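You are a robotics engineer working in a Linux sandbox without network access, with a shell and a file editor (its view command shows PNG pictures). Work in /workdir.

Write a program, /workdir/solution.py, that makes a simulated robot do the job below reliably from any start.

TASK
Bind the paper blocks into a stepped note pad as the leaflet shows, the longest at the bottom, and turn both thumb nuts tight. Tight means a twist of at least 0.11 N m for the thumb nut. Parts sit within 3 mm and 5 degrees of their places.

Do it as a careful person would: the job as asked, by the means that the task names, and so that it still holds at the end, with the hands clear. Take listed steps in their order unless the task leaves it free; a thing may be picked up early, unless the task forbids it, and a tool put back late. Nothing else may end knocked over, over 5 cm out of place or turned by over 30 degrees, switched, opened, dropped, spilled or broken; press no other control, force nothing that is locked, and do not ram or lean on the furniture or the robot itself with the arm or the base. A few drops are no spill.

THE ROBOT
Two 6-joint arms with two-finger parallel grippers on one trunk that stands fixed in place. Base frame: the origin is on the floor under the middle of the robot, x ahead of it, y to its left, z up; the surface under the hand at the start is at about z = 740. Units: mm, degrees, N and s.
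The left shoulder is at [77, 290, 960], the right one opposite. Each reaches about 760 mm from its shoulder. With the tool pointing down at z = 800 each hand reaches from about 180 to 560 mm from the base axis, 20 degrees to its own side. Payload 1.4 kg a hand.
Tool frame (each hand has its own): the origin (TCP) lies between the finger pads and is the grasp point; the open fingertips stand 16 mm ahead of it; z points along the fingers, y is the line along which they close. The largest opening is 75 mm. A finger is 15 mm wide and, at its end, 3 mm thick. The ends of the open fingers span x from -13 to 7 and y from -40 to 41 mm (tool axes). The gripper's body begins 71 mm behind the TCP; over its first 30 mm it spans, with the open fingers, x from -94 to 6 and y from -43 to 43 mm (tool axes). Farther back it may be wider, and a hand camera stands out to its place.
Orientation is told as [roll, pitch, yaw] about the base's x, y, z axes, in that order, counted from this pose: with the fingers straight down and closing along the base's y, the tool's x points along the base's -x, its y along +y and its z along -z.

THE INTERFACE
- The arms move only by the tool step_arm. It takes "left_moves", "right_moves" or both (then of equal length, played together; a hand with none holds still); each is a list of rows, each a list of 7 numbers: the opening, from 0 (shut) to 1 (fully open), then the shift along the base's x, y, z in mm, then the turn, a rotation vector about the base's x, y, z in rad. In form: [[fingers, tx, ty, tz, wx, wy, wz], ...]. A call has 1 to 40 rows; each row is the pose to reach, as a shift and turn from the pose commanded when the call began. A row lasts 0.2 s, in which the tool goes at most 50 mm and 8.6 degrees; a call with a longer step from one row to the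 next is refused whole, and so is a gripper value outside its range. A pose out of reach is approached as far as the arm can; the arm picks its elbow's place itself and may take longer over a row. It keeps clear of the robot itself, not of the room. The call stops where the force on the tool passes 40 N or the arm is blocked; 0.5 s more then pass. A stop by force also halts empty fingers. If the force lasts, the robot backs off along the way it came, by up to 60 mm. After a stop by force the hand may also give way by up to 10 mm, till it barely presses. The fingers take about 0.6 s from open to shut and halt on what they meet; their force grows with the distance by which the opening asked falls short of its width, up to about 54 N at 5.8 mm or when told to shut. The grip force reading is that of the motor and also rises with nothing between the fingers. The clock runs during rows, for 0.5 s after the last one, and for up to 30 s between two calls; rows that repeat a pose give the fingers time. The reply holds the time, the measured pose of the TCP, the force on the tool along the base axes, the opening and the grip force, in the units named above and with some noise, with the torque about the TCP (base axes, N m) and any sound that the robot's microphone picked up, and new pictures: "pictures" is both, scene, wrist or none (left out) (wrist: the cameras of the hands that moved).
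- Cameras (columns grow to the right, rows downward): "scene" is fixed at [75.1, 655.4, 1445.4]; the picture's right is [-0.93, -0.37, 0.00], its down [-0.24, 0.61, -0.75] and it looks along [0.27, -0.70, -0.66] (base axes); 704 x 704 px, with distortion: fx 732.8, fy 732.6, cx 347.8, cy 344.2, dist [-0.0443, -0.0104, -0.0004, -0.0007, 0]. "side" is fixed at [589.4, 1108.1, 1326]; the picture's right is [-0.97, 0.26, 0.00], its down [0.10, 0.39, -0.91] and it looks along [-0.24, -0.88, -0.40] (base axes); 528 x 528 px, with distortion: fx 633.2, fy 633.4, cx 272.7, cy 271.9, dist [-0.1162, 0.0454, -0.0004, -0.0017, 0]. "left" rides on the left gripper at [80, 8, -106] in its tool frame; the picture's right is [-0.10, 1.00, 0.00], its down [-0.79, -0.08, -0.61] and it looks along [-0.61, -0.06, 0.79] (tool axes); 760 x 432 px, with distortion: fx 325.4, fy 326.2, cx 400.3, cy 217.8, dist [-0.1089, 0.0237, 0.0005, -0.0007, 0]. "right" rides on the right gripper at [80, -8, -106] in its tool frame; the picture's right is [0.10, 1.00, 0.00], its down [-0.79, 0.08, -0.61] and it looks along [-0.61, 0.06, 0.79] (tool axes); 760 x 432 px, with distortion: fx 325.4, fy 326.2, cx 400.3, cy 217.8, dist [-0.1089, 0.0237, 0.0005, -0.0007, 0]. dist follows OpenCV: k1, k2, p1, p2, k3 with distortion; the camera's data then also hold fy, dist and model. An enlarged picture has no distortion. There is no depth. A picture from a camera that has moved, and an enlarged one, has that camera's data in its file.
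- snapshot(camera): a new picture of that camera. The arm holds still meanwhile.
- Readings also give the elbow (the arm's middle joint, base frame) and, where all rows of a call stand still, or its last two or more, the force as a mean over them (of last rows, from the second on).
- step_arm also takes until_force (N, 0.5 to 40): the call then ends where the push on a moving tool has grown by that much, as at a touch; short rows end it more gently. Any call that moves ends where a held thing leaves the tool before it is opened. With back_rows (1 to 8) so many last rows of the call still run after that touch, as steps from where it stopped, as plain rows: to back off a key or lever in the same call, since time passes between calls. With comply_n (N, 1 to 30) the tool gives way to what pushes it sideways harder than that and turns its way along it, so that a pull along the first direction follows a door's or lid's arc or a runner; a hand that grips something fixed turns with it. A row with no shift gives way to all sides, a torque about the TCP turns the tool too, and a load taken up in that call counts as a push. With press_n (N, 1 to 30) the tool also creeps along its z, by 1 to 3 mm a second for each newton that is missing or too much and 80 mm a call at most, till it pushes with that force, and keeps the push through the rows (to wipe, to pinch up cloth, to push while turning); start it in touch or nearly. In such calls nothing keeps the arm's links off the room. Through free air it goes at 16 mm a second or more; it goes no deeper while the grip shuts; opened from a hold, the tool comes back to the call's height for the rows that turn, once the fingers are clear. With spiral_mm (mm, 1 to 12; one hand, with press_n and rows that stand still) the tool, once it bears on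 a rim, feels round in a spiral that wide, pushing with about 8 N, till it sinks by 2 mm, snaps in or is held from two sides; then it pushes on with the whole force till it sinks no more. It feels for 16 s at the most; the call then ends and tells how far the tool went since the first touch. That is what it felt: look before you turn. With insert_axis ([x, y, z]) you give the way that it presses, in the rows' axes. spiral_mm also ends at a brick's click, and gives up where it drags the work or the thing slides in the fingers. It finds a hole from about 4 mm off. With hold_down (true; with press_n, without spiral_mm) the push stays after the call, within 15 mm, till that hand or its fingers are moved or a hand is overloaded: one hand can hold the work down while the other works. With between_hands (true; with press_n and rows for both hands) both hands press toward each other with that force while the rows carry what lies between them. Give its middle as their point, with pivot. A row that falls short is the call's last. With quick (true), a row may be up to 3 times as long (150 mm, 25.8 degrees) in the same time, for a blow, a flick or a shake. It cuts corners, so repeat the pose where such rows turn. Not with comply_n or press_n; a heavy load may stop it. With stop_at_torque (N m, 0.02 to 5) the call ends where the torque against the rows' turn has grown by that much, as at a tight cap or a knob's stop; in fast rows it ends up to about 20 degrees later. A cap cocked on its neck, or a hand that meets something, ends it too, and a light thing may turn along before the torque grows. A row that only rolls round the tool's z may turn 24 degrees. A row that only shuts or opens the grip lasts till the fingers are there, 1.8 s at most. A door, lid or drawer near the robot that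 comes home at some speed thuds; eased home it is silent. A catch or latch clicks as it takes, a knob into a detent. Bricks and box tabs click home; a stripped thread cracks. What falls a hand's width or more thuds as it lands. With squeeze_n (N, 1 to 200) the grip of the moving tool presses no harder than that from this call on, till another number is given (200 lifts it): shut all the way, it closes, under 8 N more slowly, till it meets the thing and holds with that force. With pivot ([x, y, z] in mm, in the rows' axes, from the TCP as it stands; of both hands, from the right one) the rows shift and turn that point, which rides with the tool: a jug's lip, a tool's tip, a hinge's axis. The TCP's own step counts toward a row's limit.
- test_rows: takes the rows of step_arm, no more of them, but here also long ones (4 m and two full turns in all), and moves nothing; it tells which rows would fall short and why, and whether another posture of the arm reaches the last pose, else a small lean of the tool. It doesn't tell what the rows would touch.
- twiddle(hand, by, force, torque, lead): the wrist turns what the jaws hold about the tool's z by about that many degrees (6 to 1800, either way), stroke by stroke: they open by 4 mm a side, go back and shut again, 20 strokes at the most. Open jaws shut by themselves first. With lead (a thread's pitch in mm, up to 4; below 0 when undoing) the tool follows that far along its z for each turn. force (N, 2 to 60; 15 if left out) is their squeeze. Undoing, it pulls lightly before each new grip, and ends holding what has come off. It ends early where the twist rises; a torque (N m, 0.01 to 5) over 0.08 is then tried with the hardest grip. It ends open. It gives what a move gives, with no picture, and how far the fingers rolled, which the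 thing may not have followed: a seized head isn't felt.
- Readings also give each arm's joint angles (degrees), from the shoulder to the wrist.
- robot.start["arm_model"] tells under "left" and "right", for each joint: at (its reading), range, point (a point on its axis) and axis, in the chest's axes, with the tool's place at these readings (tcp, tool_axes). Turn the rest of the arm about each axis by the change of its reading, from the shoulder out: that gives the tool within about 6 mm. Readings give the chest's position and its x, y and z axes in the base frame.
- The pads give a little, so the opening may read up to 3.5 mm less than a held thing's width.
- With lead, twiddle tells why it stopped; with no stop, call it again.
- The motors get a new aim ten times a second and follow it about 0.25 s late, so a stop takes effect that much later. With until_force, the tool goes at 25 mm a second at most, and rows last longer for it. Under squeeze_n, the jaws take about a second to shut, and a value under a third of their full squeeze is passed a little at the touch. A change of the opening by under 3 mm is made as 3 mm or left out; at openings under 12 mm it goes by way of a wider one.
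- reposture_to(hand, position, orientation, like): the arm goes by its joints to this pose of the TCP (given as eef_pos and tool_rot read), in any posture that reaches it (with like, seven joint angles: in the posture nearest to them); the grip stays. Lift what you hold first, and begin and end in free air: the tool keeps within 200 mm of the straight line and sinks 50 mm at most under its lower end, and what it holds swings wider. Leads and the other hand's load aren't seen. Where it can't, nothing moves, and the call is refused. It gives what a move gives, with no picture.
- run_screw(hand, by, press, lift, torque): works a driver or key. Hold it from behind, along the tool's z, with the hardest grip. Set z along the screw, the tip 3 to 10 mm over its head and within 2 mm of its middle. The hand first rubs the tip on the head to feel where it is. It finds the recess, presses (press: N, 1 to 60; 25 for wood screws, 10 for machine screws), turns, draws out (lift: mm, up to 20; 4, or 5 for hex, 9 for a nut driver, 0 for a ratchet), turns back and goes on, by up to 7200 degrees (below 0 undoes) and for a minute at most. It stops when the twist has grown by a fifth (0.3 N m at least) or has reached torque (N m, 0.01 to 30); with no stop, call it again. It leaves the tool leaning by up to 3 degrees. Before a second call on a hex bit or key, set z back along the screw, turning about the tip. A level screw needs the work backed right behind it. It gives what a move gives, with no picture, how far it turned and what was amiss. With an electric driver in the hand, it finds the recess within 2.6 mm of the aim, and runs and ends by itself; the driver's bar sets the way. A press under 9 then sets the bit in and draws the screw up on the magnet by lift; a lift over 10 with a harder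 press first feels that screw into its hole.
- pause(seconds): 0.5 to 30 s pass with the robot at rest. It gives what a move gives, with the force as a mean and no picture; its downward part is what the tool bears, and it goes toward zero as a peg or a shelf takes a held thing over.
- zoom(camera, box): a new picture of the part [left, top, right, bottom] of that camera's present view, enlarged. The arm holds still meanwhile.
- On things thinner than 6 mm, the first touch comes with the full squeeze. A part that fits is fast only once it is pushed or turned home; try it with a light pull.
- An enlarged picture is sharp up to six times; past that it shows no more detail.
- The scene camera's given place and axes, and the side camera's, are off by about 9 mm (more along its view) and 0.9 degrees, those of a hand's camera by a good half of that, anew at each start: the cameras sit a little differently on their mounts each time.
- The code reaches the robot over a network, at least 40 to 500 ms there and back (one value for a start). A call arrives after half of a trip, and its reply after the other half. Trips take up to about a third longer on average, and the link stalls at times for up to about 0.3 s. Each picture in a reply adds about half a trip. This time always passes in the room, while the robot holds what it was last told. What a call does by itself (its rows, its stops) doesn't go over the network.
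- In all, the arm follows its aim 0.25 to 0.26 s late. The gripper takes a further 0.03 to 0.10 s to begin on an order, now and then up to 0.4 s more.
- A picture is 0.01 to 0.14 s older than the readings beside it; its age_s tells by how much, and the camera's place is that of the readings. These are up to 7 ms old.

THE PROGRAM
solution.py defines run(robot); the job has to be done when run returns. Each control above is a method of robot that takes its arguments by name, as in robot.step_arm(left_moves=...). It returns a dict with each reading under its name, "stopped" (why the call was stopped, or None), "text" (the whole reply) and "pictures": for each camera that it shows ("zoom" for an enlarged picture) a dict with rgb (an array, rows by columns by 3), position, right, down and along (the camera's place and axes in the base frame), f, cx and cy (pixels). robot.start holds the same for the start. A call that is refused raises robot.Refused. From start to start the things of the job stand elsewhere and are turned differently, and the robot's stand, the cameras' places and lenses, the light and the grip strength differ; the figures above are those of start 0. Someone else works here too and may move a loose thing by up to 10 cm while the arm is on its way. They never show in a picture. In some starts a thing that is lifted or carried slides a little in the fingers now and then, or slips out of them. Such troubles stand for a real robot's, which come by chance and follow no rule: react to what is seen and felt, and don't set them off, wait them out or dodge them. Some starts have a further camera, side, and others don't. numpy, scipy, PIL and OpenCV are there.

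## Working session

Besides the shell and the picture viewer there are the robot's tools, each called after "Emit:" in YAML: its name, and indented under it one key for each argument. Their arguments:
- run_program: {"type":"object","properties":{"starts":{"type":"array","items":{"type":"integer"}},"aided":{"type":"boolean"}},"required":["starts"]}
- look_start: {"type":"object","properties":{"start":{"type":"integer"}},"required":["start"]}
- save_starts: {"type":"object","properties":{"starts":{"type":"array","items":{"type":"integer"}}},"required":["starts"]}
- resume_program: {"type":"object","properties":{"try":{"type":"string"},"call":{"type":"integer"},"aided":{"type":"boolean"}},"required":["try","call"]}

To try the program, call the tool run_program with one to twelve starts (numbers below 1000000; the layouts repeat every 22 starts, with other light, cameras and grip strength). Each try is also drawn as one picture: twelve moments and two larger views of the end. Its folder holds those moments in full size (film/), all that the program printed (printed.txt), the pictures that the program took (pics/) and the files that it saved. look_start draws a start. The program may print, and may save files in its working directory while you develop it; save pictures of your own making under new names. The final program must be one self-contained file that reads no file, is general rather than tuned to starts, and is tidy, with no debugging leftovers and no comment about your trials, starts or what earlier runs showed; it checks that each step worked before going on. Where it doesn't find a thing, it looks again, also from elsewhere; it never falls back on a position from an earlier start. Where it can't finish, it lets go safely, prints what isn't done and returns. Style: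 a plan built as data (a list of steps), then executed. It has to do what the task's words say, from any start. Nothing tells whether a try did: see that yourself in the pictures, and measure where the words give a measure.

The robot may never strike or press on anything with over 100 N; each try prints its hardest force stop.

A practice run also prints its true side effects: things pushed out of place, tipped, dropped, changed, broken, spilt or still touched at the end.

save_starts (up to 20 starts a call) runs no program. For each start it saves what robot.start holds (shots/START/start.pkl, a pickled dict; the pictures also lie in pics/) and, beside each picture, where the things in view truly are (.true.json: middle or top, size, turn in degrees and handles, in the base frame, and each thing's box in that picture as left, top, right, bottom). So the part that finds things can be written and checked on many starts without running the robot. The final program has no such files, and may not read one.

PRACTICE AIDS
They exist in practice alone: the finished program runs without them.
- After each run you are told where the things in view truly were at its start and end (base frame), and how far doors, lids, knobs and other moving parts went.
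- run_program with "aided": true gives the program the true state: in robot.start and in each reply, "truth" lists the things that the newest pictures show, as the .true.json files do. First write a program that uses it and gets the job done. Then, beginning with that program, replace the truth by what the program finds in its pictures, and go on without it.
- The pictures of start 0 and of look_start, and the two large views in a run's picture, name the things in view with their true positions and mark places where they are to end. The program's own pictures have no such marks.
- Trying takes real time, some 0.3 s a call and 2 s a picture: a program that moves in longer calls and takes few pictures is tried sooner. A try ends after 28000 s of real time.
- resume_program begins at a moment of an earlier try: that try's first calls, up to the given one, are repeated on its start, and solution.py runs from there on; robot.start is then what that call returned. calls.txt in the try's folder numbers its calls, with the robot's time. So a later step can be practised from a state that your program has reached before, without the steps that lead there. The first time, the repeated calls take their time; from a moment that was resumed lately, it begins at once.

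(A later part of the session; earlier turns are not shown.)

```bash
cd /workdir; cat src/f_search.py src/g_room.py src/h_cell.py
```

```text
# ---------------------------------------------------------------- finding parts

GRAIN, SEARCH_LEVEL, PADDED = 1.5, 14, (675, 288)
BENCH = np.stack(np.meshgrid(np.arange(TABLE_FRONT - 10, 135, GRAIN), np.arange(-460, 460, GRAIN), [SEARCH_LEVEL]), -1)[:, :, 0]


def layers(part, view):
    """Edges, dark spots and the part's colours, on a level grid over the bench: x along columns, y along rows."""
    pixels = view.project(BENCH)
    plan = View(dict(rgb=view.sample(pixels), f=1, cx=0, cy=0), None, view.cast)
    plan.free = cv2.erode(view.shows(pixels).astype(np.uint8), np.ones((3, 3)))
    grey = cv2.GaussianBlur(np.log(plan.image.mean(2) + 10), (0, 0), 1.2)
    xx, xy, yy = (cv2.Sobel(grey, -1, 2 - k, k, scale=1 / 4) for k in range(3))
    dent = np.maximum(xx + yy - np.hypot(xx - yy, 2 * xy), 0) * plan.free
    spots = cv2.GaussianBlur(cv2.dilate(dent / (dent + 0.03), np.ones((3, 3))), (0, 0), 0.8)
    return np.array([*np.moveaxis(plan.directions(1.2), 2, 0), spots, *(plan.likeness(tint)[..., 0] for tint, _ in part.patches)])


def template(part, heading):
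    """What those layers should hold about a part with this heading."""
    turn, kernel = rot(Z * rad(heading)).T, np.zeros((3 + len(part.patches), *PADDED), np.float32)
    dx, dy, _ = (part.outline[:, 3:6] @ turn).T
    terms = [(0, part.outline, 2 * (dy * dy - dx * dx)), (1, part.outline, -4 * dx * dy), (2, part.spots, 1), (3, part.around, -0.5)]
    for layer, points, weights in terms + [(3 + k, points, 1 / len(part.patches)) for k, (_, points) in enumerate(part.patches)]:
        columns, rows, _ = np.round(-points[:, :3] @ turn / GRAIN).astype(int).T
        np.add.at(kernel[layer], (rows, columns), weights / max(len(points), 1))
    return kernel


def candidates(part, view, count):
    """The likeliest poses of a part that lies about level anywhere in the view, each with its score."""
    spectra = fft.rfft2(layers(part, view).astype(np.float32), PADDED)
    best, which, found = np.full(BENCH.shape[:2], -np.inf), 0, []
    for heading in part.headings:
        score = fft.irfft2((spectra * fft.rfft2(template(part, heading))).sum(0), PADDED)[:best.shape[0], :best.shape[1]]
        best, which = np.maximum(best, score), np.where(score > best, heading, which)
    best[(BENCH[..., 0] > LEAFLET_FOOT - 8) & (abs(BENCH[..., 1]) < LEAFLET_HALF)] = -np.inf
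    for _ in range(count):
        cell = np.unravel_index(np.argmax(best), best.shape)
        found.append((best[cell], flat(BENCH[cell] - Z * part.thickness, which[cell])))
        best[norm(BENCH - BENCH[cell], axis=2) < 12] = -np.inf
    return found


def colour_seen(part, view, poses):
    """For each pose: the share of the part's top that has its colour, the share in view, and the colour around it."""
    def shares(tint, points):
        return view.sample(view.project(spread_out(poses, points)), view.likeness(tint)).mean(1)
    like, free = np.mean([shares(*patch) for patch in part.patches], 0).T
    return like, free, shares(part.patches[0][0], part.around)[:, 0]


def fitness(part, view, poses, blur):
    """How well the part's colour and outline fit the view, at each of the poses."""
    like, free, around = colour_seen(part, view, poses)
    leaning = np.arccos(np.minimum(poses[:, 2, 2], 1))
    return like - 0.3 * free - 0.5 * around + (blur + 1) * edge_scores(view, part.outline, poses, blur) - 0.5 * leaning


def hunt(part, view, pose, shift, depth, lean):
    """Narrow in on a part from a rough pose, by drawing poses about the best ones so far."""
    sight = (view.pose - pose)[:3, 3] / (view.pose - pose)[2, 3]
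    spread = spread_of((shift, shift, 0.1), (lean, lean, shift * (len(part.headings) > 1)))
    spread[:3, :3] += depth ** 2 * np.outer(sight, sight)
    middle, chance = np.zeros(6), np.random.default_rng(0)
    for blur in (3, 3, 2, 2, 1.5, 1.5, 1, 1):
        steps = chance.multivariate_normal(middle, spread, 250)
        best = steps[np.argsort(-fitness(part, view, scattered(pose, steps), blur))[:20]]
        spread = 0.25 * spread + (best - middle).T @ (best - middle) / len(best)
        middle = best[:10].mean(0)
    return scattered(pose, middle[None])[0]


def in_sight(part, view, pose, steep=0.4):
    """The share of the part's outline that the view shows; nothing if the line of sight is less steep than this."""
    sight = (view.pose - pose)[:3, 3]
    facing = sight @ pose[:3, 2] > steep * norm(sight) and abs(sight @ view.pose[:3, 0]) < 0.62 * norm(sight)
    return facing * view.shows(view.project(apply(pose, part.outline[:, :3]))).mean()


def underside(part, inset):
    """Points over a part's underside."""
    if isinstance(part, Nut):
        return ring(np.zeros(3), NUT_RADIUS - 3 * inset, 12)[:, :3]
    return grid(*(np.linspace(low + inset, high - inset, int((high - low) / 3)) for low, high in (part.box[:2], part.box[2:4])), [0])


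def floor_under(points, things, slack=np.inf):
    """The height of the highest thing at each point that is no more than slack above it."""
    heights = np.zeros(len(points))
    for pose, box in things:
        local = (points - pose[:3, 3]) @ pose[:3, :3]
        top = points[:, 2] + (box[5] - local[:, 2]) / pose[2, 2]
        inside = ((local[:, :2] > box[0:4:2]) & (local[:, :2] < box[1:4:2])).all(1) & (top < points[:, 2] + slack)
        heights = np.maximum(heights, top * inside)
    return heights


def rested(part, pose, eye, things):
    """The pose, slid along the line of sight to the nearest place where the part rests on the jig or the things."""
    shifts = np.outer(np.arange(-15, 15, 0.2), (eye - pose[:3, 3]) / (eye[2] - pose[2, 3]))
    points = (apply(pose, underside(part, 1.5)) + shifts[:, None]).reshape(-1, 3)
    gaps = points[:, 2] - np.maximum(floor_under(points, SURFACES), floor_under(points, things, 6))
    return shifted(pose, shifts[np.argmin(abs(gaps.reshape(len(shifts), -1).min(1)) + 0.2 * abs(shifts[:, 2]))])


def measure(part, views, pose, things):
    """Fit a part that rests on the jig or the things. Returns its pose and the share of its edges that were found."""
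    pose, _ = fit_part(part, views, pose, spread_of(3, (part.lean / 3, part.lean / 3, 3)), (4, 3, 2, 1.5, 1))
    level = lean_of(pose) < 3
    if level:
        pose = flat(pose[:3, 3], yaw_of(pose))
    lean = 0.2 if level else 1.5
    return fit_part(part, views, rested(part, pose, views[0].pose[:3, 3], things), spread_of((2, 2, 0.1), (lean, lean, 2)))


def colour_share(part, view, pose):
    like, free, _ = np.ravel(colour_seen(part, view, pose[None]))
    return like / max(free, 0.2)


def faintest(part, view, pose):
    """How clearly the view shows the faintest of the part's features."""
    scores = []
    for edges in part.features:
        shown = view.shows(view.project(apply(pose, edges[:, :3])))
        if shown.mean() > 0.45:
            scores.append(edge_scores(view, edges[shown], pose[None], 1.5)[0])
    LOG("   sides", None, None, None, np.round(np.array(scores) * 100).astype(int))
    return min(scores, default=0)


# ---------------------------------------------------------------- room for the hand

TIP = np.array([5.2, 0, 16])            # the fingertips' lowest corner when the tool leans forward
HAND_CORNERS = corners((-94, 6, -56, 56, -101, -60))
TIP_POINTS = np.array([np.array(a) + (np.array(b) - a) * part for part in (0, 0.1, 0.2, 0.35, 0.55, 0.75, 1) for a, b in (
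    ((5.2, 0, 16), (5, 0, -12)), ((5.2, 3, 16), (5, 8.5, -12)), ((0, 0, 16), (-10, 0, -12)), ((0, 3, 16), (-10, 7, -12)),
    ((-5.7, 0, 16), (-28, 0, -10)), ((-5.7, 3, 16), (-28, 4, -10)))])
TILTS = range(0, 49, 3)


def gripping(corner, tilt):
    """The tool's pose that puts the fingertips' lowest corner at the origin of this frame."""
    return corner @ tool((0, 0, 0), 0, tilt) @ frame(origin=-TIP)


def closed_on(part, grip):
    """The tool's pose in a part's frame once the fingers, closing from this pose, have squared and centred the part."""
    tip = apply(grip, TIP)
    grip = flat(tip, -wrap(yaw_of(grip), 90) * isinstance(part, Plate)) @ shifted(grip, -tip)
    across = rot(Z * rad(yaw_of(grip))) @ Y
    return shifted(grip, -across * (across @ tip))


def open_for(width):
    return min(width + 12, 75)


def pokes(points, things, side, above):
    """Whether a point comes within these margins of a thing, given as (pose, box)."""
    for pose, box in things:
        local = (points - pose[:3, 3]) @ pose[:3, :3]
        if ((local > np.subtract(box[0::2], side)) & (local < np.add(box[1::2], (side, side, above)))).all(1).any():
            return True
    return False


def has_room(hand, pose, openings, things, margin=1.5):
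    """Whether the fingers, at these openings, the gripper and its camera are clear of the things and the room."""
    tips = apply(pose, np.vstack([finger(TIP_POINTS, opening, way) for opening in openings for way in (1, -1)]))
    body, camera = apply(pose, HAND_CORNERS), apply(pose, hand.mount[None, :3, 3])
    everything = np.vstack([tips, body, camera + (15, -20, 0)])
    if (everything[:, 0] - LEAFLET_FOOT - everything[:, 2] * np.tan(LEAFLET_LEAN) > -15).any():
        return False
    if tips[:, 2].min() < margin - 1.3 or camera[0, 2] < 28 or everything[:, 1].min() < WALL:
        return False
    return not (pokes(tips, things, margin, margin - 1.3) or pokes(body, things, 5, 5) or pokes(camera, things, 25, 22))


def can_close(hand, pose, width, things, margin=1.5):
    """Whether the hand can come down to this pose and close on this width."""
    openings = np.linspace(width, open_for(width), 3)
    return all(has_room(hand, shifted(pose, Z * lift), openings, things, margin) for lift in (0, 8))


def elbow_bend(hand, poses):
    """The least bend of the elbow at these poses; 0 where one is out of reach or near a joint's limit or the deck."""
    angles, least = hand.rest, 180
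    for pose in poses:
        angles, miss = hand.solve(pose, angles, margin=4)
        if miss > 0.5 or not hand.clears_deck(angles):
            return 0
        least = min(least, angles[2])
    return least


def choose_grip(hands, part, pose, targets, things):
    """The best way to take a part from a pose to the targets, or None.

    Returns the hand, the tool's pose in the part's frame, the width held and the turn to give the targets.
    """
    grips = part.grips(rough=not targets)
    options = sorted((grip[0] + tilt + 3 * max(tilt - 36, 12 - tilt, 0), tilt, k) for k, grip in enumerate(grips) for tilt in TILTS)
    best, lowest = None, np.inf
    for cost, tilt, k in options:
        if cost >= lowest:
            break
        _, corner, width, turns = grips[k]
        grip = gripping(corner, tilt)
        if not can_close(hands[0], pose @ grip, width, things):
            continue
        for hand in hands:
            taking = elbow_bend(hand, [pose @ grip, shifted(pose @ grip, Z * 45)])
            for turn in [flat((0, 0, 0), yaw) for yaw in turns if taking > LEAST_BEND]:
                goals = [target @ turn @ grip for target in targets]
                placing = elbow_bend(hand, goals) * all(has_room(hand, shifted(goal, Z * 5), [width], []) for goal in goals[:1])
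                total = cost + max(60 - placing, 0) + max(50 - taking, 0) + 2 * (hand.way * pose[1, 3] < 0)
                total += sum(4 + 8 * (abs(tilt - earlier) < 5) for other, earlier in part.tried if other is hand)
                if placing > LEAST_BEND and total < lowest:
                    best, lowest = (hand, grip, width, turn), total
    return best


def lies_on(other, part):
    """Whether some of another part lies over this one or touches it."""
    points = apply(inv(part.pose) @ other.pose, underside(other, 0))
    return pokes(points[points[:, 2] > -2], [(np.eye(4), part.box)], 1, 40)


def free_places(part, others, near):
    """Poses in which a part would lie level and clear of the posts and the other parts, the nearest first."""
    spots, base = grid(np.arange(-160, 61, 10), np.arange(-280, 281, 20), (0, 30, -30, 60, -60, 90, -90)), underside(part, 0)
    clear = grid(*(np.linspace(low - 16, high + 16, 16) for low, high in (part.box[:2], part.box[2:4])), [0])
    for x, y, yaw in spots[np.argsort(norm(spots[:, :2] - near, axis=1) + 0.5 * abs(spots[:, 2]))]:
        place = flat((x, y, 0), yaw)
        heights = floor_under(apply(place, base), FIXTURES)
        bearing = base[heights > heights.max() - 0.2]
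        if (bearing @ ring(np.zeros(3), 1, 12)[:, :3].T).max(0).min() > 6 and not floor_under(apply(place, clear), others + PAD).any():
            yield shifted(place, Z * heights.max())


# ---------------------------------------------------------------- moving about and looking

TINTED = 0.17               # the least share of a part's top that shows its colour, even in the hand's shadow
SURVEY_HEIGHT = 270
SURVEY = [(-130, -150), (30, -150), (30, 150), (-130, 150)]
MORE_SPOTS = [(-50, -210), (-50, -330), (-50, 0), (-50, 230), (-150, -280), (-150, 0), (-150, 280), (50, -290), (50, 0), (50, 290)]


def viewpoint(hand, spot, height, heading, tilt):
    """Tool pose whose camera, at this height, sees the spot clear of the fingers."""
    sight, pose = rot(Z * rad(heading)) @ (np.tan(rad(tilt + 19)), 0, -1), tool((0, 0, 0), heading, tilt)
    return shifted(pose, spot - sight * (height - spot[2]) - apply(pose, hand.mount[:3, 3]))


class Cell:
    """The two hands, the jig and the parts on it."""

    def __init__(self, robot):
        self.robot, self.busy = robot, None
        self.hands = [Hand(robot, name) for name in ("left", "right")]
        self.plates, self.nuts = [Plate(*row) for row in PLATES], [Nut(), Nut()]
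        self.parts = self.plates + self.nuts

    def attempt(self, name, action, *arguments, **options):
        """Returns whether the action went through, and tells why if it did not."""
        try:
            action(*arguments, **options)
        except Exception as trouble:
            print(f"could not {name}: {trouble}")
            return False
        return True

    def things(self, *but):
        return [(part.pose, part.box) for part in self.parts if part not in but and part.pose is not None]

    def park(self, hand, ahead=380, height=1200, tilt=50):
        """Hold a hand up on its own side, where the other arm passes under it."""
        self.busy = hand
        self.travel(hand, hand.to_job @ tool((ahead, 20 + 320 * hand.way, height), 0, tilt))
        self.busy = None

    def travel(self, hand, goal, **options):
        """Go to a pose over the top of everything, with the other hand out of the way."""
        if self.busy not in (None, hand):
            self.park(self.busy)
        self.busy = hand
        hand.move(*hand.route(goal), **options)

    def viewpoints(self, spot, height, hands, turn=0):
        """The hands and poses from which a spot can be seen, the best first."""
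        options = []
        for hand in hands:
            toward = hand.heading_to(spot)
            for heading in (0, toward / 2, toward):
                for tilt in (0, 12, 24, 36):
                    pose = viewpoint(hand, spot, height, heading + turn, tilt)
                    if pose[2, 3] > 70 and has_room(hand, pose, [75], []) and elbow_bend(hand, [pose]) > 45:
                        options.append((tilt + 0.4 * abs(heading) + 0.3 * abs(toward) + 3 * (hand is not self.busy), hand, pose))
        return [option[1:] for option in sorted(options, key=lambda option: option[0])]

    def look(self, hand, rough=False):
        """A picture from where the hand is, placed in the job frame; None if the jig is not made out in it."""
        shot = hand.snapshot()
        for rough in (False, True)[rough:]:
            (view,), share = hand.locate([shot], self.things(), rough)
            if share > FOUND:
                return view
            LOG("look failed", None, [view], None, hand.name, rough, share)
        return None

    def calibrate(self, hand):
        """Let a hand find its fingers, against the light leaflet, and then the jig. Returns whether it did."""
        spots = sorted(SURVEY, key=lambda spot: spot[0] - hand.way * spot[1])
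        for _, pose in [found for spot in spots for found in self.viewpoints(np.r_[spot, 0], SURVEY_HEIGHT, [hand])[:1]][:3]:
            self.travel(hand, tool(pose[:3, 3], yaw_of(pose), 36), grip=75)
            if hand.find_fingers():
                hand.move(pose)
                view = self.look(hand, rough=True)
                if view:
                    hand.find_cast(view)
                    return True
        return False

    def find_jig(self):
        """Find the jig and keep the hands that can work on it."""
        hands, shots = {hand.name: hand for hand in self.hands}, self.robot.start["pictures"]
        for _ in range(2):
            for hand in hands.values():
                hand.to_job = flat((0, 0, -TABLE_HEIGHT))
            views = [hands[name].view_of(shot) if name in hands else View(shot, shifted(camera_pose(shot), -Z * TABLE_HEIGHT))
                     for name, shot in shots.items()]
            for jig in guess_jig(views):
                for hand in hands.values():
                    self.park(hand)
                    hand.to_job = inv(shifted(jig, Z * TABLE_HEIGHT))
                able = [hand for hand in hands.values() if self.calibrate(hand)]
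                if able:
                    self.hands = able
                    return
            for hand in hands.values():
                self.park(hand, 300, 1000, 15)
            shots = {name: self.robot.snapshot(camera=name)["pictures"][name] for name in shots}
        raise Trouble("the binding jig is not to be seen")

    def identify(self, part, hand, view, pose, known=False):
        """Look closely for a part about this pose and note where it is. Returns whether it is there."""
        depth, lean, steep, tinted, clear = (2, part.lean / 4, 0.25, TINTED, 0.75) if known else (8, part.lean, 0.4, 2 * TINTED, 0.85)
        pose = hunt(part, view, pose, 2, depth, lean)
        if in_sight(part, view, pose, steep) < 0.4 or colour_share(part, view, pose) < tinted:
            return False
        views = [view] + ([hand.close_up(view, apply(pose, corners(part.box)))] if part.smooth else [])
        others = [other for other in self.parts if other is not part and other.name == part.name and other.pose is not None]
        fits = [measure(part, views, pose @ flat((0, 0, 0), yaw), self.things(part, *others)) for yaw in part.ways[:2 - known]]
        pose, share = max(fits, key=lambda fit: fit[1] + faintest(part, views[-1], fit[0]))
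        colour, marks = colour_share(part, view, pose), faintest(part, views[-1], pose)
        twin = any(norm((other.pose - pose)[:2, 3]) < 10 for other in others)
        twin |= isinstance(part, Nut) and hidden(apply(pose, [Z * NUT_HEIGHT]), view.pose[:3, 3], NUTS_PLACE)[0]
        sunk = apply(pose, corners(part.box))[:, 2].min() < -4
        found = share > 0.52 and marks > 0.05 and share + marks > clear and colour > tinted and not (twin or sunk)
        LOG("identify", part, views, pose, found, "share", share, "col", colour, "marks", marks, pose[:3, 3], yaw_of(pose), lean_of(pose))
        if found:
            part.pose = pose
        return found

    def search(self, wanted, last_seen=None):
        """Look the bench over, from more and more sides, till the wanted parts are seen."""
        spots = [(spot, SURVEY_HEIGHT, 0) for spot in SURVEY] + [(spot, 230, 0) for spot in MORE_SPOTS]
        spots += [(spot, 230, turn) for turn in (35, -35) for spot in SURVEY + MORE_SPOTS]
        if last_seen is not None:
            spots = [(last_seen[:2], SURVEY_HEIGHT, 0)] + sorted(spots, key=lambda s: norm(s[0] - last_seen[:2]) + 9 * abs(s[2]) - 3 * s[1])
        for part in wanted:
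            part.pose = None
        for spot, height, turn in spots:
            for hand, pose in self.viewpoints(np.r_[spot, 0], height, self.hands, turn)[:1]:
                view = self.attempt("look from there", self.travel, hand, pose, grip=75) and self.look(hand)
                for part in [part for part in wanted if view and part.pose is None]:
                    for score, guess in candidates(part, view, 4):
                        if score > 1.5 and in_sight(part, view, guess) > 0.7 and self.identify(part, hand, view, guess):
                            break
            if all(part.pose is not None for part in wanted):
                return
        raise Trouble("not to be seen: " + ", ".join(part.name for part in wanted if part.pose is None))

    def find_parts(self):
        self.search([part for part in self.parts if part.pose is None])
```

```bash
cd /workdir; cat src/i_job.py
```

```text
# ---------------------------------------------------------------- the job

ASIDE = (-120, 0)           # where things are put that are in the way
TIP_CLEARANCE = 4.5         # fingertips that open lower over the stack than this may drag its top block along
PITCH_PER_DEGREE = 0.8 / 360
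RUN_SQUEEZE, FIRM_SQUEEZE = 15, 55      # the firm grip slips round a nut at about 0.2 N m
RESISTING, TIGHT, JAMMED = 0.2, 0.15, 0.45      # torques, as read, at which a stroke ends


class Job(Cell):
    level = BOARD[5]        # the top of the stack
    last_seen = None        # where the part in work was last known to be

    def take(self, part, hand, grip, width):
        """Pick a part up with this hold on it. Returns whether it did; if not, where it lies is noted anew."""
        planned = part.pose
        part.tried += ((hand, 180 - lean_of(grip)),)
        self.travel(hand, shifted(planned @ grip, Z * 40), grip=open_for(width))
        view = self.look(hand)
        if not (view and self.identify(part, hand, view, planned, known=True)):
            self.search([part], planned[:3, 3])
            return False
        goal = part.pose @ grip
        if not can_close(hand, goal, width, FIXTURES + self.things(part), 0.7):
            return False
        hand.move(hand.nose_up(shifted(goal, Z * 16), TIP, 1.8))
        hand.glide(TIP, apply(goal, TIP) + Z * 6, step=1.2)
        for _ in range(3):
            hand.glide(TIP, apply(part.pose @ grip, TIP), step=1.2)
            view = self.look(hand) or hand.view_of(hand.snapshot())
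            pose, share = fit_part(part, [view], part.pose, spread_of((1.5, 1.5, 0.3), (0.3, 0.3, 1.5)))
            miss = apply(inv(pose) @ view.pose @ inv(hand.mount), TIP) - apply(grip, TIP)
            LOG("  down", part, [view], pose, share, miss, colour_share(part, view, pose))
            if share < 0.45 or colour_share(part, view, pose) < TINTED:
                self.search([part], planned[:3, 3])
                return False
            part.pose = pose
            if (abs(miss) < (3, 2.5, 1.2)).all() and has_room(hand, shifted(pose @ grip, Z * miss[2]), [width], self.things(part)):
                break
        else:
            return False
        hold = inv(closed_on(part, inv(part.pose) @ hand.pose))
        hand.fingers(0, squeeze_n=part.squeeze)
        hand.part, hand.hold, hand.width = part, hold, width
        self.last_seen, part.pose = part.pose[:3, 3], None
        LOG("grip", part, None, None, hand.name, hand.opening, 180 - lean_of(grip), apply(grip, TIP))
        if not hand.holds():
            hand.let_go()
            self.search([part], planned[:3, 3])
            return False
        hand.move(shifted(hand.pose, Z * 30))
        return True

    def fetch(self, part, targets, hands):
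        """Get a part into a hand that can bring it to the targets. Returns the hand and the turn to give the targets."""
        for _ in range(7):
            if part.pose is None:
                self.search([part], self.last_seen)
            near = [other for other in self.parts if other is not part and not other.mounted and other.pose is not None
                    and norm((other.pose - part.pose)[:2, 3]) < 150]
            over = [other for other in near if lies_on(other, part) and other.pose[2, 3] > part.pose[2, 3] - 8]
            near = [other for other in near if other in over or not lies_on(part, other)]
            way = None if over else choose_grip(hands, part, part.pose, targets, FIXTURES + self.things(part))
            if way is None:
                if not self.clear_way(part, targets, hands, over, near):
                    self.search(near + [part], part.pose[:3, 3])
                    raise Trouble(f"there is no way to take the {part.name}")
            elif self.take(part, *way[:3]):
                return way[0], way[3]
        raise Trouble(f"the {part.name} cannot be picked up")

    def clear_way(self, part, targets, hands, over, near):
        """Move what hinders the taking of a part, or else that part to where it is easier to take."""
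        def can_take(pose, *but):
            return choose_grip(hands, part, pose, targets, FIXTURES + self.things(part, *but))

        if over:
            return any(self.set_aside(other) for other in sorted(over, key=lambda other: -other.pose[2, 3]))
        near = sorted(near, key=lambda other: other.box[1]) if can_take(part.pose, *near) else []
        return any(can_take(part.pose, other) and self.set_aside(other) for other in near) or self.set_aside(part, can_take)

    def places_for(self, hand, part, grip, width, near):
        """Free places, the nearest first, where a hand with this hold on a part can lay it down."""
        things = FIXTURES + self.things(part)
        return (place for place in free_places(part, self.things(), near)
                if can_close(hand, shifted(place @ grip, Z * 6), width, things) and elbow_bend(hand, [place @ grip]) > 35)

    def set_aside(self, part, suits=None):
        """Move a part to a free place that suits, or from where it can be taken again. Returns whether there is a way to."""
        def can_lift(pose, hands=self.hands):
            return choose_grip(hands, part, pose, [], FIXTURES + self.things(part))

        hands = sorted(self.hands, key=lambda hand: abs(hand.heading_to(part.pose[:3, 3])))
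        for hand, grip, width, _ in filter(None, (can_lift(part.pose, [hand]) for hand in hands)):
            for place in filter(suits or can_lift, islice(self.places_for(hand, part, closed_on(part, grip), width, ASIDE), 0, 160, 8)):
                LOG("aside", part, None, None, hand.name, place[:3, 3], yaw_of(place))
                if self.take(part, hand, grip, width):
                    self.put_down(hand, place)
                return True
        return False

    def put_down(self, hand, place):
        """Lay what the hand holds down at this place."""
        part = hand.part
        self.travel(hand, shifted(place, Z * 20) @ inv(hand.hold))
        self.inspect(hand)
        goal = place @ inv(hand.hold)
        tips = apply(goal, np.vstack([finger(TIP_POINTS[:6], opening, way) for opening in (hand.width, 70) for way in (1, -1)]))
        lift = max((floor_under(tips, FIXTURES) - tips[:, 2]).max() + 1, 0.3)
        hand.move(shifted(goal, Z * (lift + 6)))
        hand.glide(TIP, apply(goal, TIP) + Z * lift, step=1.2, dive=0.3, free=False)
        hand.let_go()
        part.pose = place

    def inspect(self, hand):
        """See where the hand is and how its part sits in it. Returns whether the part was made out."""
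        part, shot, pose = hand.part, hand.snapshot(), hand.pose @ hand.hold
        close = hand.enlarge(hand.view_of(shot), apply(pose, corners((-30, 12, -30, 30, 0, 4)) + part.holes), 25)
        views, _ = hand.locate([shot, close], self.things() + [(pose, part.box)])
        tool_pose, fits = views[0].pose @ inv(hand.mount), []
        for slack in (5, 14):
            fits.append(fit_held(part, views, tool_pose, hand.hold, slack))
            if fits[-1][1] > 0.65:
                break
        pose, seen = max(fits, key=lambda fit: fit[1])
        LOG("inspect", part, views, pose, _, seen, "slip", offset(inv(tool_pose @ hand.hold) @ pose, np.eye(4)),
            "at", np.r_[apply(pose, part.holes), rotvec(pose[:3, :3])])
        if seen > 0.53:
            hand.hold = inv(hand.pose) @ pose
        return seen > 0.53

    def lower_onto_posts(self, hand, seat, depth):
        """Lower the held part, in line with its seat, till the posts' tips are this deep in its holes."""
        part = hand.part
        spot = apply(seat, part.holes) * (1, 1, 0)

        def goal(height):
            return shifted(seat, Z * (height - seat[2, 3])) @ inv(hand.hold)

        def glide(height, **options):
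            hand.glide(apply(hand.hold, part.holes), spot + Z * (POST_TOP + height), **options)

        for height in (14, 28, 42):
            self.travel(hand, goal(POST_TOP + height))
            if self.inspect(hand):
                break
        else:
            raise Trouble(f"the {part.name} is not made out between the fingers")
        for _ in range(6):
            if not has_room(hand, goal(POST_TOP), [hand.width], []):
                break
            hand.move(hand.nose_up(goal(POST_TOP + 13), apply(hand.hold, part.holes), 1.8))
            glide(7, step=1.2)
            self.inspect(hand)
            glide(2.5)
            for beyond in (3, 5):
                glide(-depth - beyond, free=False)
                seen, off = self.inspect(hand), apply(hand.pose @ hand.hold, part.holes) - spot
                if not seen or off[2] > POST_TOP - 0.7 or norm(off[:2]) > 3:
                    break
                if off[2] < POST_TOP - depth:
                    return
        raise Trouble(f"the {part.name} does not go onto the posts")

    def seated(self, part, seat, hand):
        """Look whether a plate lies on the stack with the posts through its holes."""
        view = self.look(hand) or hand.view_of(hand.snapshot())
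        views = [view, hand.close_up(view, apply(seat, corners((-30, 12, -30, 30, 0, 4)) + part.holes), 25)]
        pose, _ = fit_part(part, views, seat, spread_of((1.5, 1.5, 0.2), (0.2, 0.2, 1.5)), (4, 3, 2, 1.5, 1))
        pose, share = fit_part(part, views, pose, spread_of(1.5, 1.5))
        off, colour = offset(pose, seat), colour_share(part, view, pose)
        LOG("seated", part, views, pose, share, colour, off)
        return share > 0.58 and colour > TINTED and (abs(off) < (3.5, 3.5, 2.5, *rad((4, 4, 4)))).all()

    def view_pad(self):
        """Bring a hand to where it sees the posts."""
        for hand, pose in self.viewpoints(np.array([POST_X - 15, 0, self.level]), 190, self.hands)[:1]:
            self.travel(hand, pose, grip=75)
            return hand
        raise Trouble("no hand can look at the posts")

    def thread(self, part):
        """Put a plate over the posts and down on the stack."""
        seat = flat(np.array([POST_X, 0, self.level]) - part.holes)
        if part.pose is not None or not self.seated(part, seat, self.view_pad()):
            hand, turn = self.fetch(part, [seat, shifted(seat, Z * (POST_TOP + 12 - self.level))], self.hands)
            self.lower_onto_posts(hand, seat @ turn, 2.2)
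            lift = TIP_CLEARANCE - apply(inv(hand.hold), TIP)[2]
            if self.level + lift < apply(hand.pose @ hand.hold, part.holes)[2] - 1.5:
                hand.move(shifted(seat @ turn, Z * lift) @ inv(hand.hold), step=3, free=False)
            hand.let_go()
            if not (self.seated(part, seat, hand) or self.seated(part, seat, self.view_pad())):
                raise Trouble(f"the {part.name} does not lie flat on the stack")
        part.pose, part.mounted = seat, True
        self.level += part.thickness

    def stroke_plan(self, post):
        """The hand, its hold on a nut on this post, and the headings between which it can swing."""
        plans = []
        for hand in self.hands:
            middle = hand.heading_to(post)
            for tilt in range(24, 49, 3):
                grip = gripping(NUT_CORNER, tilt)
                for half in (55, 47, 40, 30, 20):
                    poses = [flat(post, middle + part * half) @ grip for part in (-1, 0, 1)]
                    if elbow_bend(hand, poses) > 45 and all(has_room(hand, pose, [28], SURFACES) for pose in poses):
                        plans.append((tilt + max(tilt - 39, 0) - half, hand, grip, (middle + half, middle - half)))
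                        break
        if not plans:
            raise Trouble("no hand can turn the nut")
        return min(plans, key=lambda plan: plan[0])[1:]

    def nut_on_post(self, nut, post, hand):
        """Look for the nut on its post. Returns its height over the bar, or None."""
        view = self.look(hand) or hand.view_of(hand.snapshot())
        fits = [fit_part(nut, [view], flat(post + Z * height), spread_of((0.7, 0.7, 2), 0.3)) for height in (0, 2, 4, 6)]
        pose, share = max(fits, key=lambda fit: fit[1])
        off = pose[:3, 3] - post
        LOG("nut", nut, [view], pose, share, colour_share(nut, view, pose), faintest(nut, view, pose), off)
        if share + faintest(nut, view, pose) < 0.85 or norm(off[:2]) > 3:
            return None
        nut.pose = pose
        return off[2]

    def start_nut(self, nut, post):
        """Set a nut on a post and give it its first turn."""
        hand, _, ends = self.stroke_plan(post)
        first, last = np.mean(ends) + 12, np.mean(ends) - 25
        hand, turn = self.fetch(nut, [flat(post, first), flat(post, last), flat(post + Z * 20, first)], [hand])
        hand.hold = hand.hold @ inv(turn)
        self.lower_onto_posts(hand, flat(post, first), 0.7)
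        nut.mounted = True
        hand.swing(inv(hand.hold), post * (1, 1, 0) + Z * (POST_TOP - 3), last, free=False)
        hand.let_go(30)

    def strokes(self, nut, post):
        """Bring a hand round the nut on a post. Returns functions that tell the nut's height and give it one stroke."""
        hand, grip, (first, last) = self.stroke_plan(post)
        middle = flat(post, (first + last) / 2) @ grip

        def height():
            found = self.nut_on_post(nut, post, hand)
            if found is None:
                nut.pose, nut.mounted, self.last_seen = None, False, post
                raise Trouble("the thumb nut is not on its post")
            return found

        def stroke(squeeze, torque, most=180):
            """Returns the angle turned, and whether the twist grew by this torque."""
            centre, spare = np.r_[post[:2], nut.pose[2, 3]], max(first - last - most, 0) / 2
            hand.swing(grip, centre, first - spare)
            hand.fingers(0, squeeze_n=squeeze)
            gripped = abs(hand.opening - 2 * NUT_RADIUS) < 3
            stopped = gripped and hand.swing(grip, centre, last + spare, free=False, stop_at_torque=torque) or ""
            turned = first - spare - yaw_of(hand.pose @ inv(grip))
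            LOG("stroke", None, None, None, squeeze, torque, hand.opening, turned, hand.reply[hand.name + "_torque"][2],
                apply(hand.pose @ inv(grip), np.zeros(3)) - centre, bool(stopped), hand)
            hand.fingers(open_for(2 * NUT_RADIUS))
            if not gripped or stopped and "torque" not in stopped and "left the tool" not in stopped:
                raise Trouble(stopped or "the fingers miss the thumb nut")
            nut.pose[2, 3] = max(centre[2] - PITCH_PER_DEGREE * turned, post[2])
            return turned, "torque" in stopped

        self.travel(hand, shifted(middle, Z * 35), grip=open_for(2 * NUT_RADIUS))
        above = height()
        hand.move(shifted(middle, Z * (above + 17)))
        hand.move(shifted(middle, Z * height()))
        return height, stroke

    def screw_down(self, nut, side):
        """Start a nut on its post and run it down, with a light grip, till it meets the bar."""
        post = np.array([POST_X, side * POST_Y, self.level])
        if not nut.mounted and (nut.pose is not None or self.nut_on_post(nut, post, self.view_pad()) is None):
            self.start_nut(nut, post)
        nut.mounted = True
        height, stroke = self.strokes(nut, post)
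        heights = [height()]
        while heights[-1] > 1 and (len(heights) < 4 or heights[-1] < heights[-4] - 1):
            turned = 0
            while turned < min(1, heights[-1] - 0.3) / PITCH_PER_DEGREE:
                turned += max(stroke(RUN_SQUEEZE, JAMMED)[0], 30)
            heights.append(height())
        if heights[-1] > 2:
            raise Trouble("the thumb nut does not run down its post")

    def tighten(self, nut, side):
        """Turn a nut with a firm grip till it resists, and on till the fingers slip round it."""
        if not nut.mounted:
            self.screw_down(nut, side)
        height, stroke = self.strokes(nut, np.array([POST_X, side * POST_Y, self.level]))
        slips = 0
        for _ in range(12):
            if slips < 2 and stroke(FIRM_SQUEEZE, RESISTING)[1]:
                stroke(FIRM_SQUEEZE, JAMMED, 50)
                slips += 1
        if not stroke(FIRM_SQUEEZE, TIGHT)[1] or height() > 2:
            raise Trouble("the thumb nut is not tight on the bar")

    def recover(self):
        """After a mishap: lay down whatever is held, unless it is on the thread, and open the fingers."""
        for hand in self.hands:
            part = hand.part
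            if part and not part.mounted:
                for place in islice(self.places_for(hand, part, inv(hand.hold), hand.width, hand.pose[:2, 3] - (60, 0)), 0, 30, 10):
                    if not (hand.part and hand.holds()) or self.attempt(f"lay the {part.name} down", self.put_down, hand, place):
                        break
            if hand.part or hand.grip == 0:
                self.last_seen = hand.pose[:3, 3]
                hand.let_go()

    def finish(self):
        for hand in self.hands:
            self.park(hand)


def make_plan(job):
    """The steps of the job: what each is called, what does it, and with what."""
    plan = [("find the jig", job.find_jig, ()), ("find the parts", job.find_parts, ())]
    plan += [(f"put the {plate.name} on the posts", job.thread, (plate,)) for plate in job.plates]
    nuts = list(zip(("left", "right"), job.nuts, (1, -1)))
    plan += [(f"screw the {name} thumb nut down", job.screw_down, (nut, side)) for name, nut, side in nuts]
    plan += [(f"tighten the {name} thumb nut", job.tighten, (nut, side)) for name, nut, side in nuts[::-1]]
    return plan + [("take the hands clear", job.finish, ())]


def execute(job, plan):
    """Do the steps in order, each with a few tries."""
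    for index, (name, action, arguments) in enumerate(plan):
        STEP_HOOK(job, index, name)
        for _ in range(4):
            if job.attempt(name, action, *arguments):
                break
            job.attempt("free the hands", job.recover)
        else:
            job.attempt("take the hands clear", job.finish)
            print("not done:", "; ".join(step[0] for step in plan[index:]))
            return
    print("done")


def run(robot):
    job = Job(robot)
    execute(job, make_plan(job))
```

```bash
cd /workdir; cat dev/dv.py dev/inj.py dev/wrap.py dev/t5.py dev/t4.py dev/ed.py dev/build.py; ls runs/045_start167; tail -40 runs/045_start167/log.txt
```

```text
import sys,os,time,pickle,json,glob
sys.path.insert(0,'/workdir/dev')
from sol import *
from mont import mont
np.set_printoptions(precision=2,suppress=True,linewidth=170)
def show(e): return np.r_[e[:3],np.degrees(e[3:])]
def truth(st):
    th={}
    for f in glob.glob(f'/workdir/shots/{st%22}/pics/*.true.json'):
        for t in json.load(open(f))['things']: th[(t['name'],tuple(t['centre']))]=t
    return list(th.values())
def truejob(st):
    b=([t for t in truth(st) if t['name']=='back board']+[dict(centre=(543,10) if st%22==10 else (493,-90),yaw=-90)])[0]
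    return flat((*b['centre'][:2],740),b['yaw']+90)
def draw(view,edges,pose=np.eye(4),sc=1,im=None,col=(0,255,0),mask=False):
    if im is None:
        im=(255*(view.rgb[...,::-1]/255.)**.75).astype(np.uint8)
        if mask: im[view.free==0,2]=90
        im=cv2.resize(im,None,fx=sc,fy=sc,interpolation=cv2.INTER_CUBIC)
    p=view.project(apply(pose,edges[:,:3])); ok=view.shows(p)
    for q in p[ok]:
        x,y=np.round((q+.5)*sc-.5).astype(int); im[y:y+1+(sc>1),x:x+1+(sc>1)]=col
    return im
NAMES=[('purple paper block',134,3),('blue paper block',126,3),('teal paper block',118,3),('green paper block',110,3),('yellow paper block',102,3),('orange paper block',94,3),('red paper block',86,3),('pink paper block',78,3),('front cover',70,2),('binding bar',22,5)]
def trueparts(st):
    J=inv(truejob(st)); out=[]
    for n,l,t,*r in PLATES:
        p=Plate(n,l,t,*r); T=([x for x in truth(st) if x['name']==n]+[None])[0]
        if T is None: continue
        p.pose=J@flat((*T['centre'][:2],754 if l>30 else max(740.85,T['centre'][2]-2.5)),T['yaw']+90); out.append(p)
    return out
def calib(robot,st):
    job=truejob(st); L,R=Hand(robot,'left',job),Hand(robot,'right',job)
    for h,s in ((R,-1),(L,1)):
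        h.go(tool((-100,s*120,170),0,10)); sh=h.snapshot()
        f=h.find_fingers(sh); v,share=h.locate([sh],rough=True)
        h.go(tool((-60,s*60,110),-s*20,25)); v,share2=h.locate([h.snapshot()]); print(h.name,'fingers %.2f jig %.2f %.2f'%(f,share,share2))
        h.go(tool((-100,s*120,170),0,10),tool((-200,s*270,200)))
    return L,R
def keep(name,*objs):
    rb=[o.robot for o in objs if hasattr(o,'robot')]
    for o in objs:
        if hasattr(o,'robot'): o.robot=None; o.reply=None
    pickle.dump(objs,open(name,'wb'))
    for o in objs:
        if hasattr(o,'robot'): o.robot=rb[0]
class Rec:
    """records replies (without pixels) for offline replay"""
    def __init__(s,robot):
        s.n=0; s.robot=robot; s.start=robot.start; s.Refused=robot.Refused; s.f=open('rec.pkl','wb'); pickle.dump(robot.start,s.f)
    def __getattr__(s,name):
        def call(**k):
            s.n+=1
            try: r=getattr(s.robot,name)(**k)
            except s.Refused as e:
                pickle.dump((name,k,str(e)),s.f); s.f.flush(); raise
            q=dict(r); q['pictures']={c:{**p,'rgb':int(p['rgb'][::7,::7].sum())} for c,p in r.get('pictures',{}).items()}
            pickle.dump((name,k,q),s.f); s.f.flush(); return r
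        return call
class End(BaseException): pass
class Replay:
    class Refused(Exception): pass
    def __init__(s,d):
        s.d=d=sorted(glob.glob(f'/workdir/runs/{d}*'),key=len)[0]; f=open(d+'/rec.pkl','rb'); s.start=pickle.load(f); s.log=[]; s.i=0; s.n=0
        try:
            while 1: s.log.append(pickle.load(f))
        except EOFError: pass
        s.files=[x for x in sorted(glob.glob(d+'/pics/*.png'),key=lambda x:int(os.path.basename(x).split('_')[0])) if not os.path.basename(x).startswith('000_')]
        s.map={}; k=0
        for i,(n,a,r) in enumerate(s.log):
            if isinstance(r,dict):
                for c in r['pictures']:
                    while k<len(s.files) and not s.files[k].endswith('_'+c+'.png'): k+=1
                    if k<len(s.files): s.map[i,c]=s.files[k]; k+=1
    def get(s,i):
        n,a,r=s.log[i]; r=dict(r); r['pictures']={c:{**p,'rgb':cv2.imread(s.map[i,c])[...,::-1].copy()} for c,p in r['pictures'].items()}
        for c,p in r['pictures'].items(): assert int(p['rgb'][::7,::7].sum())==s.log[i][2]['pictures'][c]['rgb']
        return r
    def __getattr__(s,name):
        def call(**k):
            if s.i>=len(s.log) or s.log[s.i][0]!=name: raise End(f'{s.i}: {name}')
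            s.i+=1
            if isinstance(s.log[s.i-1][2],str): raise s.Refused(s.log[s.i-1][2])
            return s.get(s.i-1)
        return call
import sol
NPIC=[0]
def LOG(tag,part=None,views=None,pose=None,*a):
    f=lambda x:(np.array2string(show(x) if x.shape==(6,) else x,precision=1,suppress_small=True) if isinstance(x,np.ndarray) else '%.2f'%x if isinstance(x,(float,np.floating)) else str(x))
    n=''
    if views is not None and SAVE[0]:
        NPIC[0]+=1; n='#%d'%NPIC[0]; os.makedirs('dbg',exist_ok=True)
        ims=[draw(v,part.edges(apply(inv(pose),v.pose[:3,3])),pose) if pose is not None else v.rgb[...,::-1] for v in views]
        mont(ims,cols=len(ims),out='dbg/%03d.jpg'%NPIC[0])
    line=' '.join([tag,n,part.name[:6] if part else '']+[f(x) for x in a])
    if QUIET[0]: open('log.txt','a').write(line+'\n')
    else: print(line)
SAVE=[True]; QUIET=[True]
sol.LOG=LOG
def startno(): return int(os.getcwd().split('start')[-1].split('_')[0])
def dump(job,name):
    rb=job.robot; job.robot=None; rs=[h.reply for h in job.hands]
    for h in job.hands: h.robot=None; h.reply=None
    pickle.dump(job,open(name,'wb')); job.robot=rb
    for h,r in zip(job.hands,rs): h.robot=rb; h.reply=r
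def load(name,robot):
    job=pickle.load(open(name,'rb')); job.robot=robot
    for h in job.hands: h.robot=robot
    for p,row in zip(job.plates,PLATES): p.__init__(*row)
    return job
def shot_of(f):
    d=json.load(open(f[:-4]+'.json')); d['rgb']=cv2.imread(f)[...,::-1].copy(); return d
def saveview(v,name):
    pickle.dump(dict(rgb=v.rgb,pose=v.pose,f=v.focal[0],fy=v.focal[1],cx=v.centre[0],cy=v.centre[1],dist=v.dist,free=v.free),open(name,'wb'))
def loadview(name):
    d=pickle.load(open(name,'rb')); v=View(d,d['pose']); v.free=d['free']; return v

class Stop(BaseException): pass
HOOK=dict(stop=None)
def STEP_HOOK(job,index,name):
    index+=HOOK.get('first',0)
    LOG('== %d %s  call %d t %.0f'%(index,name,getattr(job.robot,'n',0),time.time()-T0)); dump(job,'job%02d.pkl'%index)
    if HOOK['stop']==index: raise Stop()
sol.STEP_HOOK=STEP_HOOK; T0=time.time()
def print_(*a):
    e=sys.exc_info()[1]
    if e is not None and not isinstance(e,Trouble):
        import traceback; print(traceback.format_exc())
    print(*a); LOG('!!',None,None,None,*a); HOOK['n']=HOOK.get('n',0)+1
    if HOOK['n']>=HOOK.get('most',99): raise Stop()
sol.print=print_

def pack(v): return dict(png=cv2.imencode('.jpg',v.rgb,[1,97])[1],pose=v.pose.copy(),f=v.focal[0],fy=v.focal[1],cx=v.centre[0],cy=v.centre[1],dist=v.dist,free=np.packbits(v.free),cast=v.cast)
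def unpack(d):
    v=View(dict(d,rgb=cv2.imdecode(d['png'],1)),d['pose'],d['cast']); v.free=np.unpackbits(d['free'])[:v.free.size].reshape(v.free.shape); return v
_LOG=LOG
def LOG(tag,part=None,views=None,pose=None,*a):
    if tag=='stroke':
        hand=a[-1]; a=a[:-1]
        if a[0]>20 and 'truth' in hand.robot.start:
            tr=hand.robot.snapshot(camera=hand.name).get('truth'); tr=tr.get('things',[]) if isinstance(tr,dict) else tr
            a+=([(t['centre'][1:],t['yaw']) for t in tr or [] if t['name']=='thumb nut'],)
    _LOG(tag,part,views,pose,*a)
    if views is not None and KEEP[0]:
        with open(KEEP[0],'ab') as f: pickle.dump((NPIC[0],tag.strip(),part and part.name,[pack(v) for v in views],pose,a),f)
KEEP=['views.pkl']; sol.LOG=LOG
def records(run):
    out=[]
    for d in sorted(glob.glob(f'/workdir/runs/{run}*')):
        if not os.path.exists(d+'/views.pkl'): continue
        f=open(d+'/views.pkl','rb')
        try:
            while 1: out.append((os.path.basename(d),)+pickle.load(f))
        except EOFError: pass
    return out
def part_named(n): return Nut() if n=='thumb nut' else Plate(*[r for r in PLATES if r[0]==n][0])

def resume(robot,run,index,stop=None,most=99):
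    d=glob.glob(f'/workdir/runs/{run}*')[0]; rb=Rec(robot); job=load(d+'/job%02d.pkl'%index,rb)
    HOOK.update(first=index,stop=stop,most=most)
    try: execute(job,make_plan(job)[index:])
    except Stop: pass
if 'runs' not in os.getcwd() or 1:
    try:
        if not os.getcwd().startswith('/workdir/dev'): open('sol_used.py','w').write(open('/workdir/dev/sol.py').read())
    except OSError: pass
"""dev only: drop what is carried, once per chosen step"""
from dv import *
import dv
INJ=dict(steps=set(),job=None,index=None,seed=0,again=0)
_hook=sol.STEP_HOOK
def hook(job,index,name):
    INJ.update(job=job,index=index+HOOK.get('first',0)); HOOK['n']=0; _hook(job,index,name)
    if HOOK.get('until') is not None and INJ['index']>HOOK['until']: raise Stop()
sol.STEP_HOOK=hook
_lower=sol.Job.lower_onto_posts
def lower(self,hand,seat,depth):
    INJ['armed']=INJ['index'] in INJ['steps']; INJ['steps'].discard(INJ['index'])
    return _lower(self,hand,seat,depth)
sol.Job.lower_onto_posts=lower
_choose=sol.choose_grip
def choose(hands,part,pose,targets,things):
    t=time.time(); r=_choose(hands,part,pose,targets,things)
    if r is None and pose is part.pose:
        LOG('nogrip',part,None,None,len(targets),'%.0fs'%(time.time()-t)); dump(INJ['job'],'nogrip%02d.pkl'%INJ['index'])
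    return r
sol.choose_grip=choose
class Dropper(Rec):
    def step_arm(s,**k):
        key=[x for x in k if x.endswith('_moves')][0]; rows=k[key]
        if INJ.get('armed') and len(rows)>=5 and rows[0][0]==0:
            INJ['armed']=False; rng=np.random.default_rng([startno(),INJ['index'],INJ['seed']])
            j=int(rng.uniform(0.15,1)*(len(rows)-3)); rows=[list(r) for r in rows]+[list(rows[-1]) for _ in range(5)]
            for r in rows[j:j+3]: r[0]=0.9 if INJ['index']<12 else 0.4
            k[key]=rows[:40]; LOG('DROP',None,None,None,j,len(rows)-5)
        return Rec.__getattr__(s,'step_arm')(**k)
import sys; sys.path.insert(0,'/workdir/dev')
from dv import *
def run(robot):
    HOOK.update(stop=None,most=8)
    try: sol.run(Rec(robot))
    except Stop: pass
from dv import *
class R: pass
job=load('../runs/044_start135/job03.pkl',R()); blue=job.plates[1]
rec=[r for r in records('044_start135') if r[1]==42][0]; blue.pose=rec[5]
for targets in ([flat(np.array([POST_X,0,job.level])-blue.holes)],[]):
    t=time.time(); w=choose_grip(job.hands,blue,blue.pose,targets,FIXTURES+job.things(blue)); print(time.time()-t, w and (w[0].name,apply(w[1],TIP),w[2],Rotation.from_matrix((blue.pose@w[1])[:3,:3]@DOWN).as_euler('xyz',degrees=True)))
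from dv import *
import sys,re
def show_calls(run,a,b,k):
    d=glob.glob('/workdir/runs/'+run)[0]
    f=open(d+'/rec.pkl','rb'); pickle.load(f); log=[]
    try:
        while 1: log.append(pickle.load(f))
    except EOFError: pass
    job=pickle.load(open(d+'/job%02d.pkl'%k,'rb'))
    for i in range(a,b):
        n,kw,r=log[i]
        if n!='step_arm': continue
        hand=job.hands[0 if 'left_moves' in kw else 1]; rows=np.array(kw[hand.name+'_moves']); hand.read(r)
        print(i,hand.name,len(rows),{x:y for x,y in kw.items() if 'moves' not in x and x!='pictures'},rows[-1,1:4].round(1),np.degrees(rows[-1,4:]).round(1),'tip',apply(hand.pose,TIP).round(1),'tilt %.0f'%(180-lean_of(hand.pose)),'F',r[hand.name+'_wrist_force'],'elb %.0f'%hand.angles[2],r['stopped'])
show_calls('043_start114',150,178,6); print(); show_calls('043_start113',167,190,7); print(); show_calls('043_start130',339,360,11)
def edit(p,*pairs):
    p='/workdir/src/'+p; s=open(p).read()
    for a,b in pairs:
        assert s.count(a)==1,(s.count(a),a); s=s.replace(a,b)
    open(p,'w').write(s)
def cut(p,start,end,new):
    p='/workdir/src/'+p; s=open(p).read()
    assert s.count(start)==1,(s.count(start),start)
    i=s.index(start); j=s.index(end,i)
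    open(p,'w').write(s[:i]+new+s[j:])
import glob,sys,ast
src=''.join(open(f).read() for f in sorted(glob.glob('/workdir/src/[a-z]_*.py')))
open('/workdir/dev/sol.py','w').write(src)
lines=src.split('\n'); drop=set()
for n in ast.walk(ast.parse(src)):
    if isinstance(n,ast.Expr) and lines[n.lineno-1].strip().startswith(('LOG(','STEP_HOOK(')): drop|=set(range(n.lineno-1,n.end_lineno))
final='\n'.join(l for k,l in enumerate(lines) if k not in drop); ast.parse(final)
assert 'LOG' not in final and 'HOOK' not in final
open('/workdir/dev/final.py','w').write(final)
if len(sys.argv)>1: open('/workdir/solution.py','w').write(final)
calls.txt
dbg
film
film.png
job00.pkl
job01.pkl
job02.pkl
job03.pkl
job04.pkl
job05.pkl
job06.pkl
job07.pkl
job08.pkl
job09.pkl
log.txt
pics
printed.txt
rec.pkl
sol_used.py
solution.py
views.pkl
   sides   [76 91 52 71 72]
   sides   [53 70 75 91  0]
   sides   [76 91 52 71 72]
identify #91 pink p True share 0.84 col 0.94 marks 0.52 [ 57.6 269.2  14. ] -0.77 0.17
  creep   [-0.1 -0.2 -0.  -0.   0.   0. ]
  creep   [-0.   0.1 -0.  -0.   0.   0. ]
  creep   [-0.1 -0.1 -0.3 -0.   0.   0.1]
   sides   [75 91 53 70 72]
   sides   [53 70 74 91  0]
   sides   [75 91 53 70 72]
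identify #92 pink p True share 0.84 col 0.94 marks 0.53 [ 57.6 269.3  14. ] -0.79 0.15
  creep   [ 0.1  0.1  0.  -0.  -0.   0. ]
  creep   [-0.1  0.1 -0.1 -0.   0.   0. ]
  creep   [ 0.2 -0.   0.1 -0.   0.1  0. ]
   sides   [75 91 52 70 71]
   sides   [53 69 74 91  0]
   sides   [75 91 52 70 71]
identify #93 pink p True share 0.84 col 0.94 marks 0.52 [ 57.6 269.3  14. ] -0.79 0.19
  creep   [-0.  -0.1 -0.1 -0.   0.1  0.1]
  creep   [ 0.1 -0.1 -0.2  0.   0.   0. ]
  creep   [-0.1  0.1 -0.4  0.   0.   0. ]
   sides   [76 91 53 69 70]
   sides   [54 69 75 91  0]
   sides   [76 91 53 69 70]
identify #94 pink p True share 0.84 col 0.95 marks 0.53 [ 57.5 269.3  14. ] -0.80 0.17
  creep   [ 0.1 -0.  -0.2 -0.   0.   0. ]
  creep   [ 0.3 -0.1  0.   0.  -0.   0. ]
  creep   [ 0.1  0.1 -0.3 -0.   0.   0. ]
   sides   [76 91 52 70 71]
   sides   [53 69 76 91  0]
   sides   [76 91 52 70 71]
identify #95 pink p True share 0.84 col 0.94 marks 0.52 [ 57.6 269.3  13.9] -0.78 0.14
  creep   [-0.  -0.1 -0.2 -0.1 -0.  -0. ]
  creep   [-0.   0.3 -0.2  0.1  0.   0. ]
  creep   [-0.3 -0.  -0.3  0.  -0.  -0. ]
   sides   [75 91 52 71 71]
   sides   [53 71 75 91  0]
   sides   [75 91 52 71 71]
identify #96 pink p True share 0.84 col 0.94 marks 0.52 [ 57.6 269.3  14. ] -0.79 0.17
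!!   could not put the pink paper block on the posts: the pink paper block cannot be picked up
```

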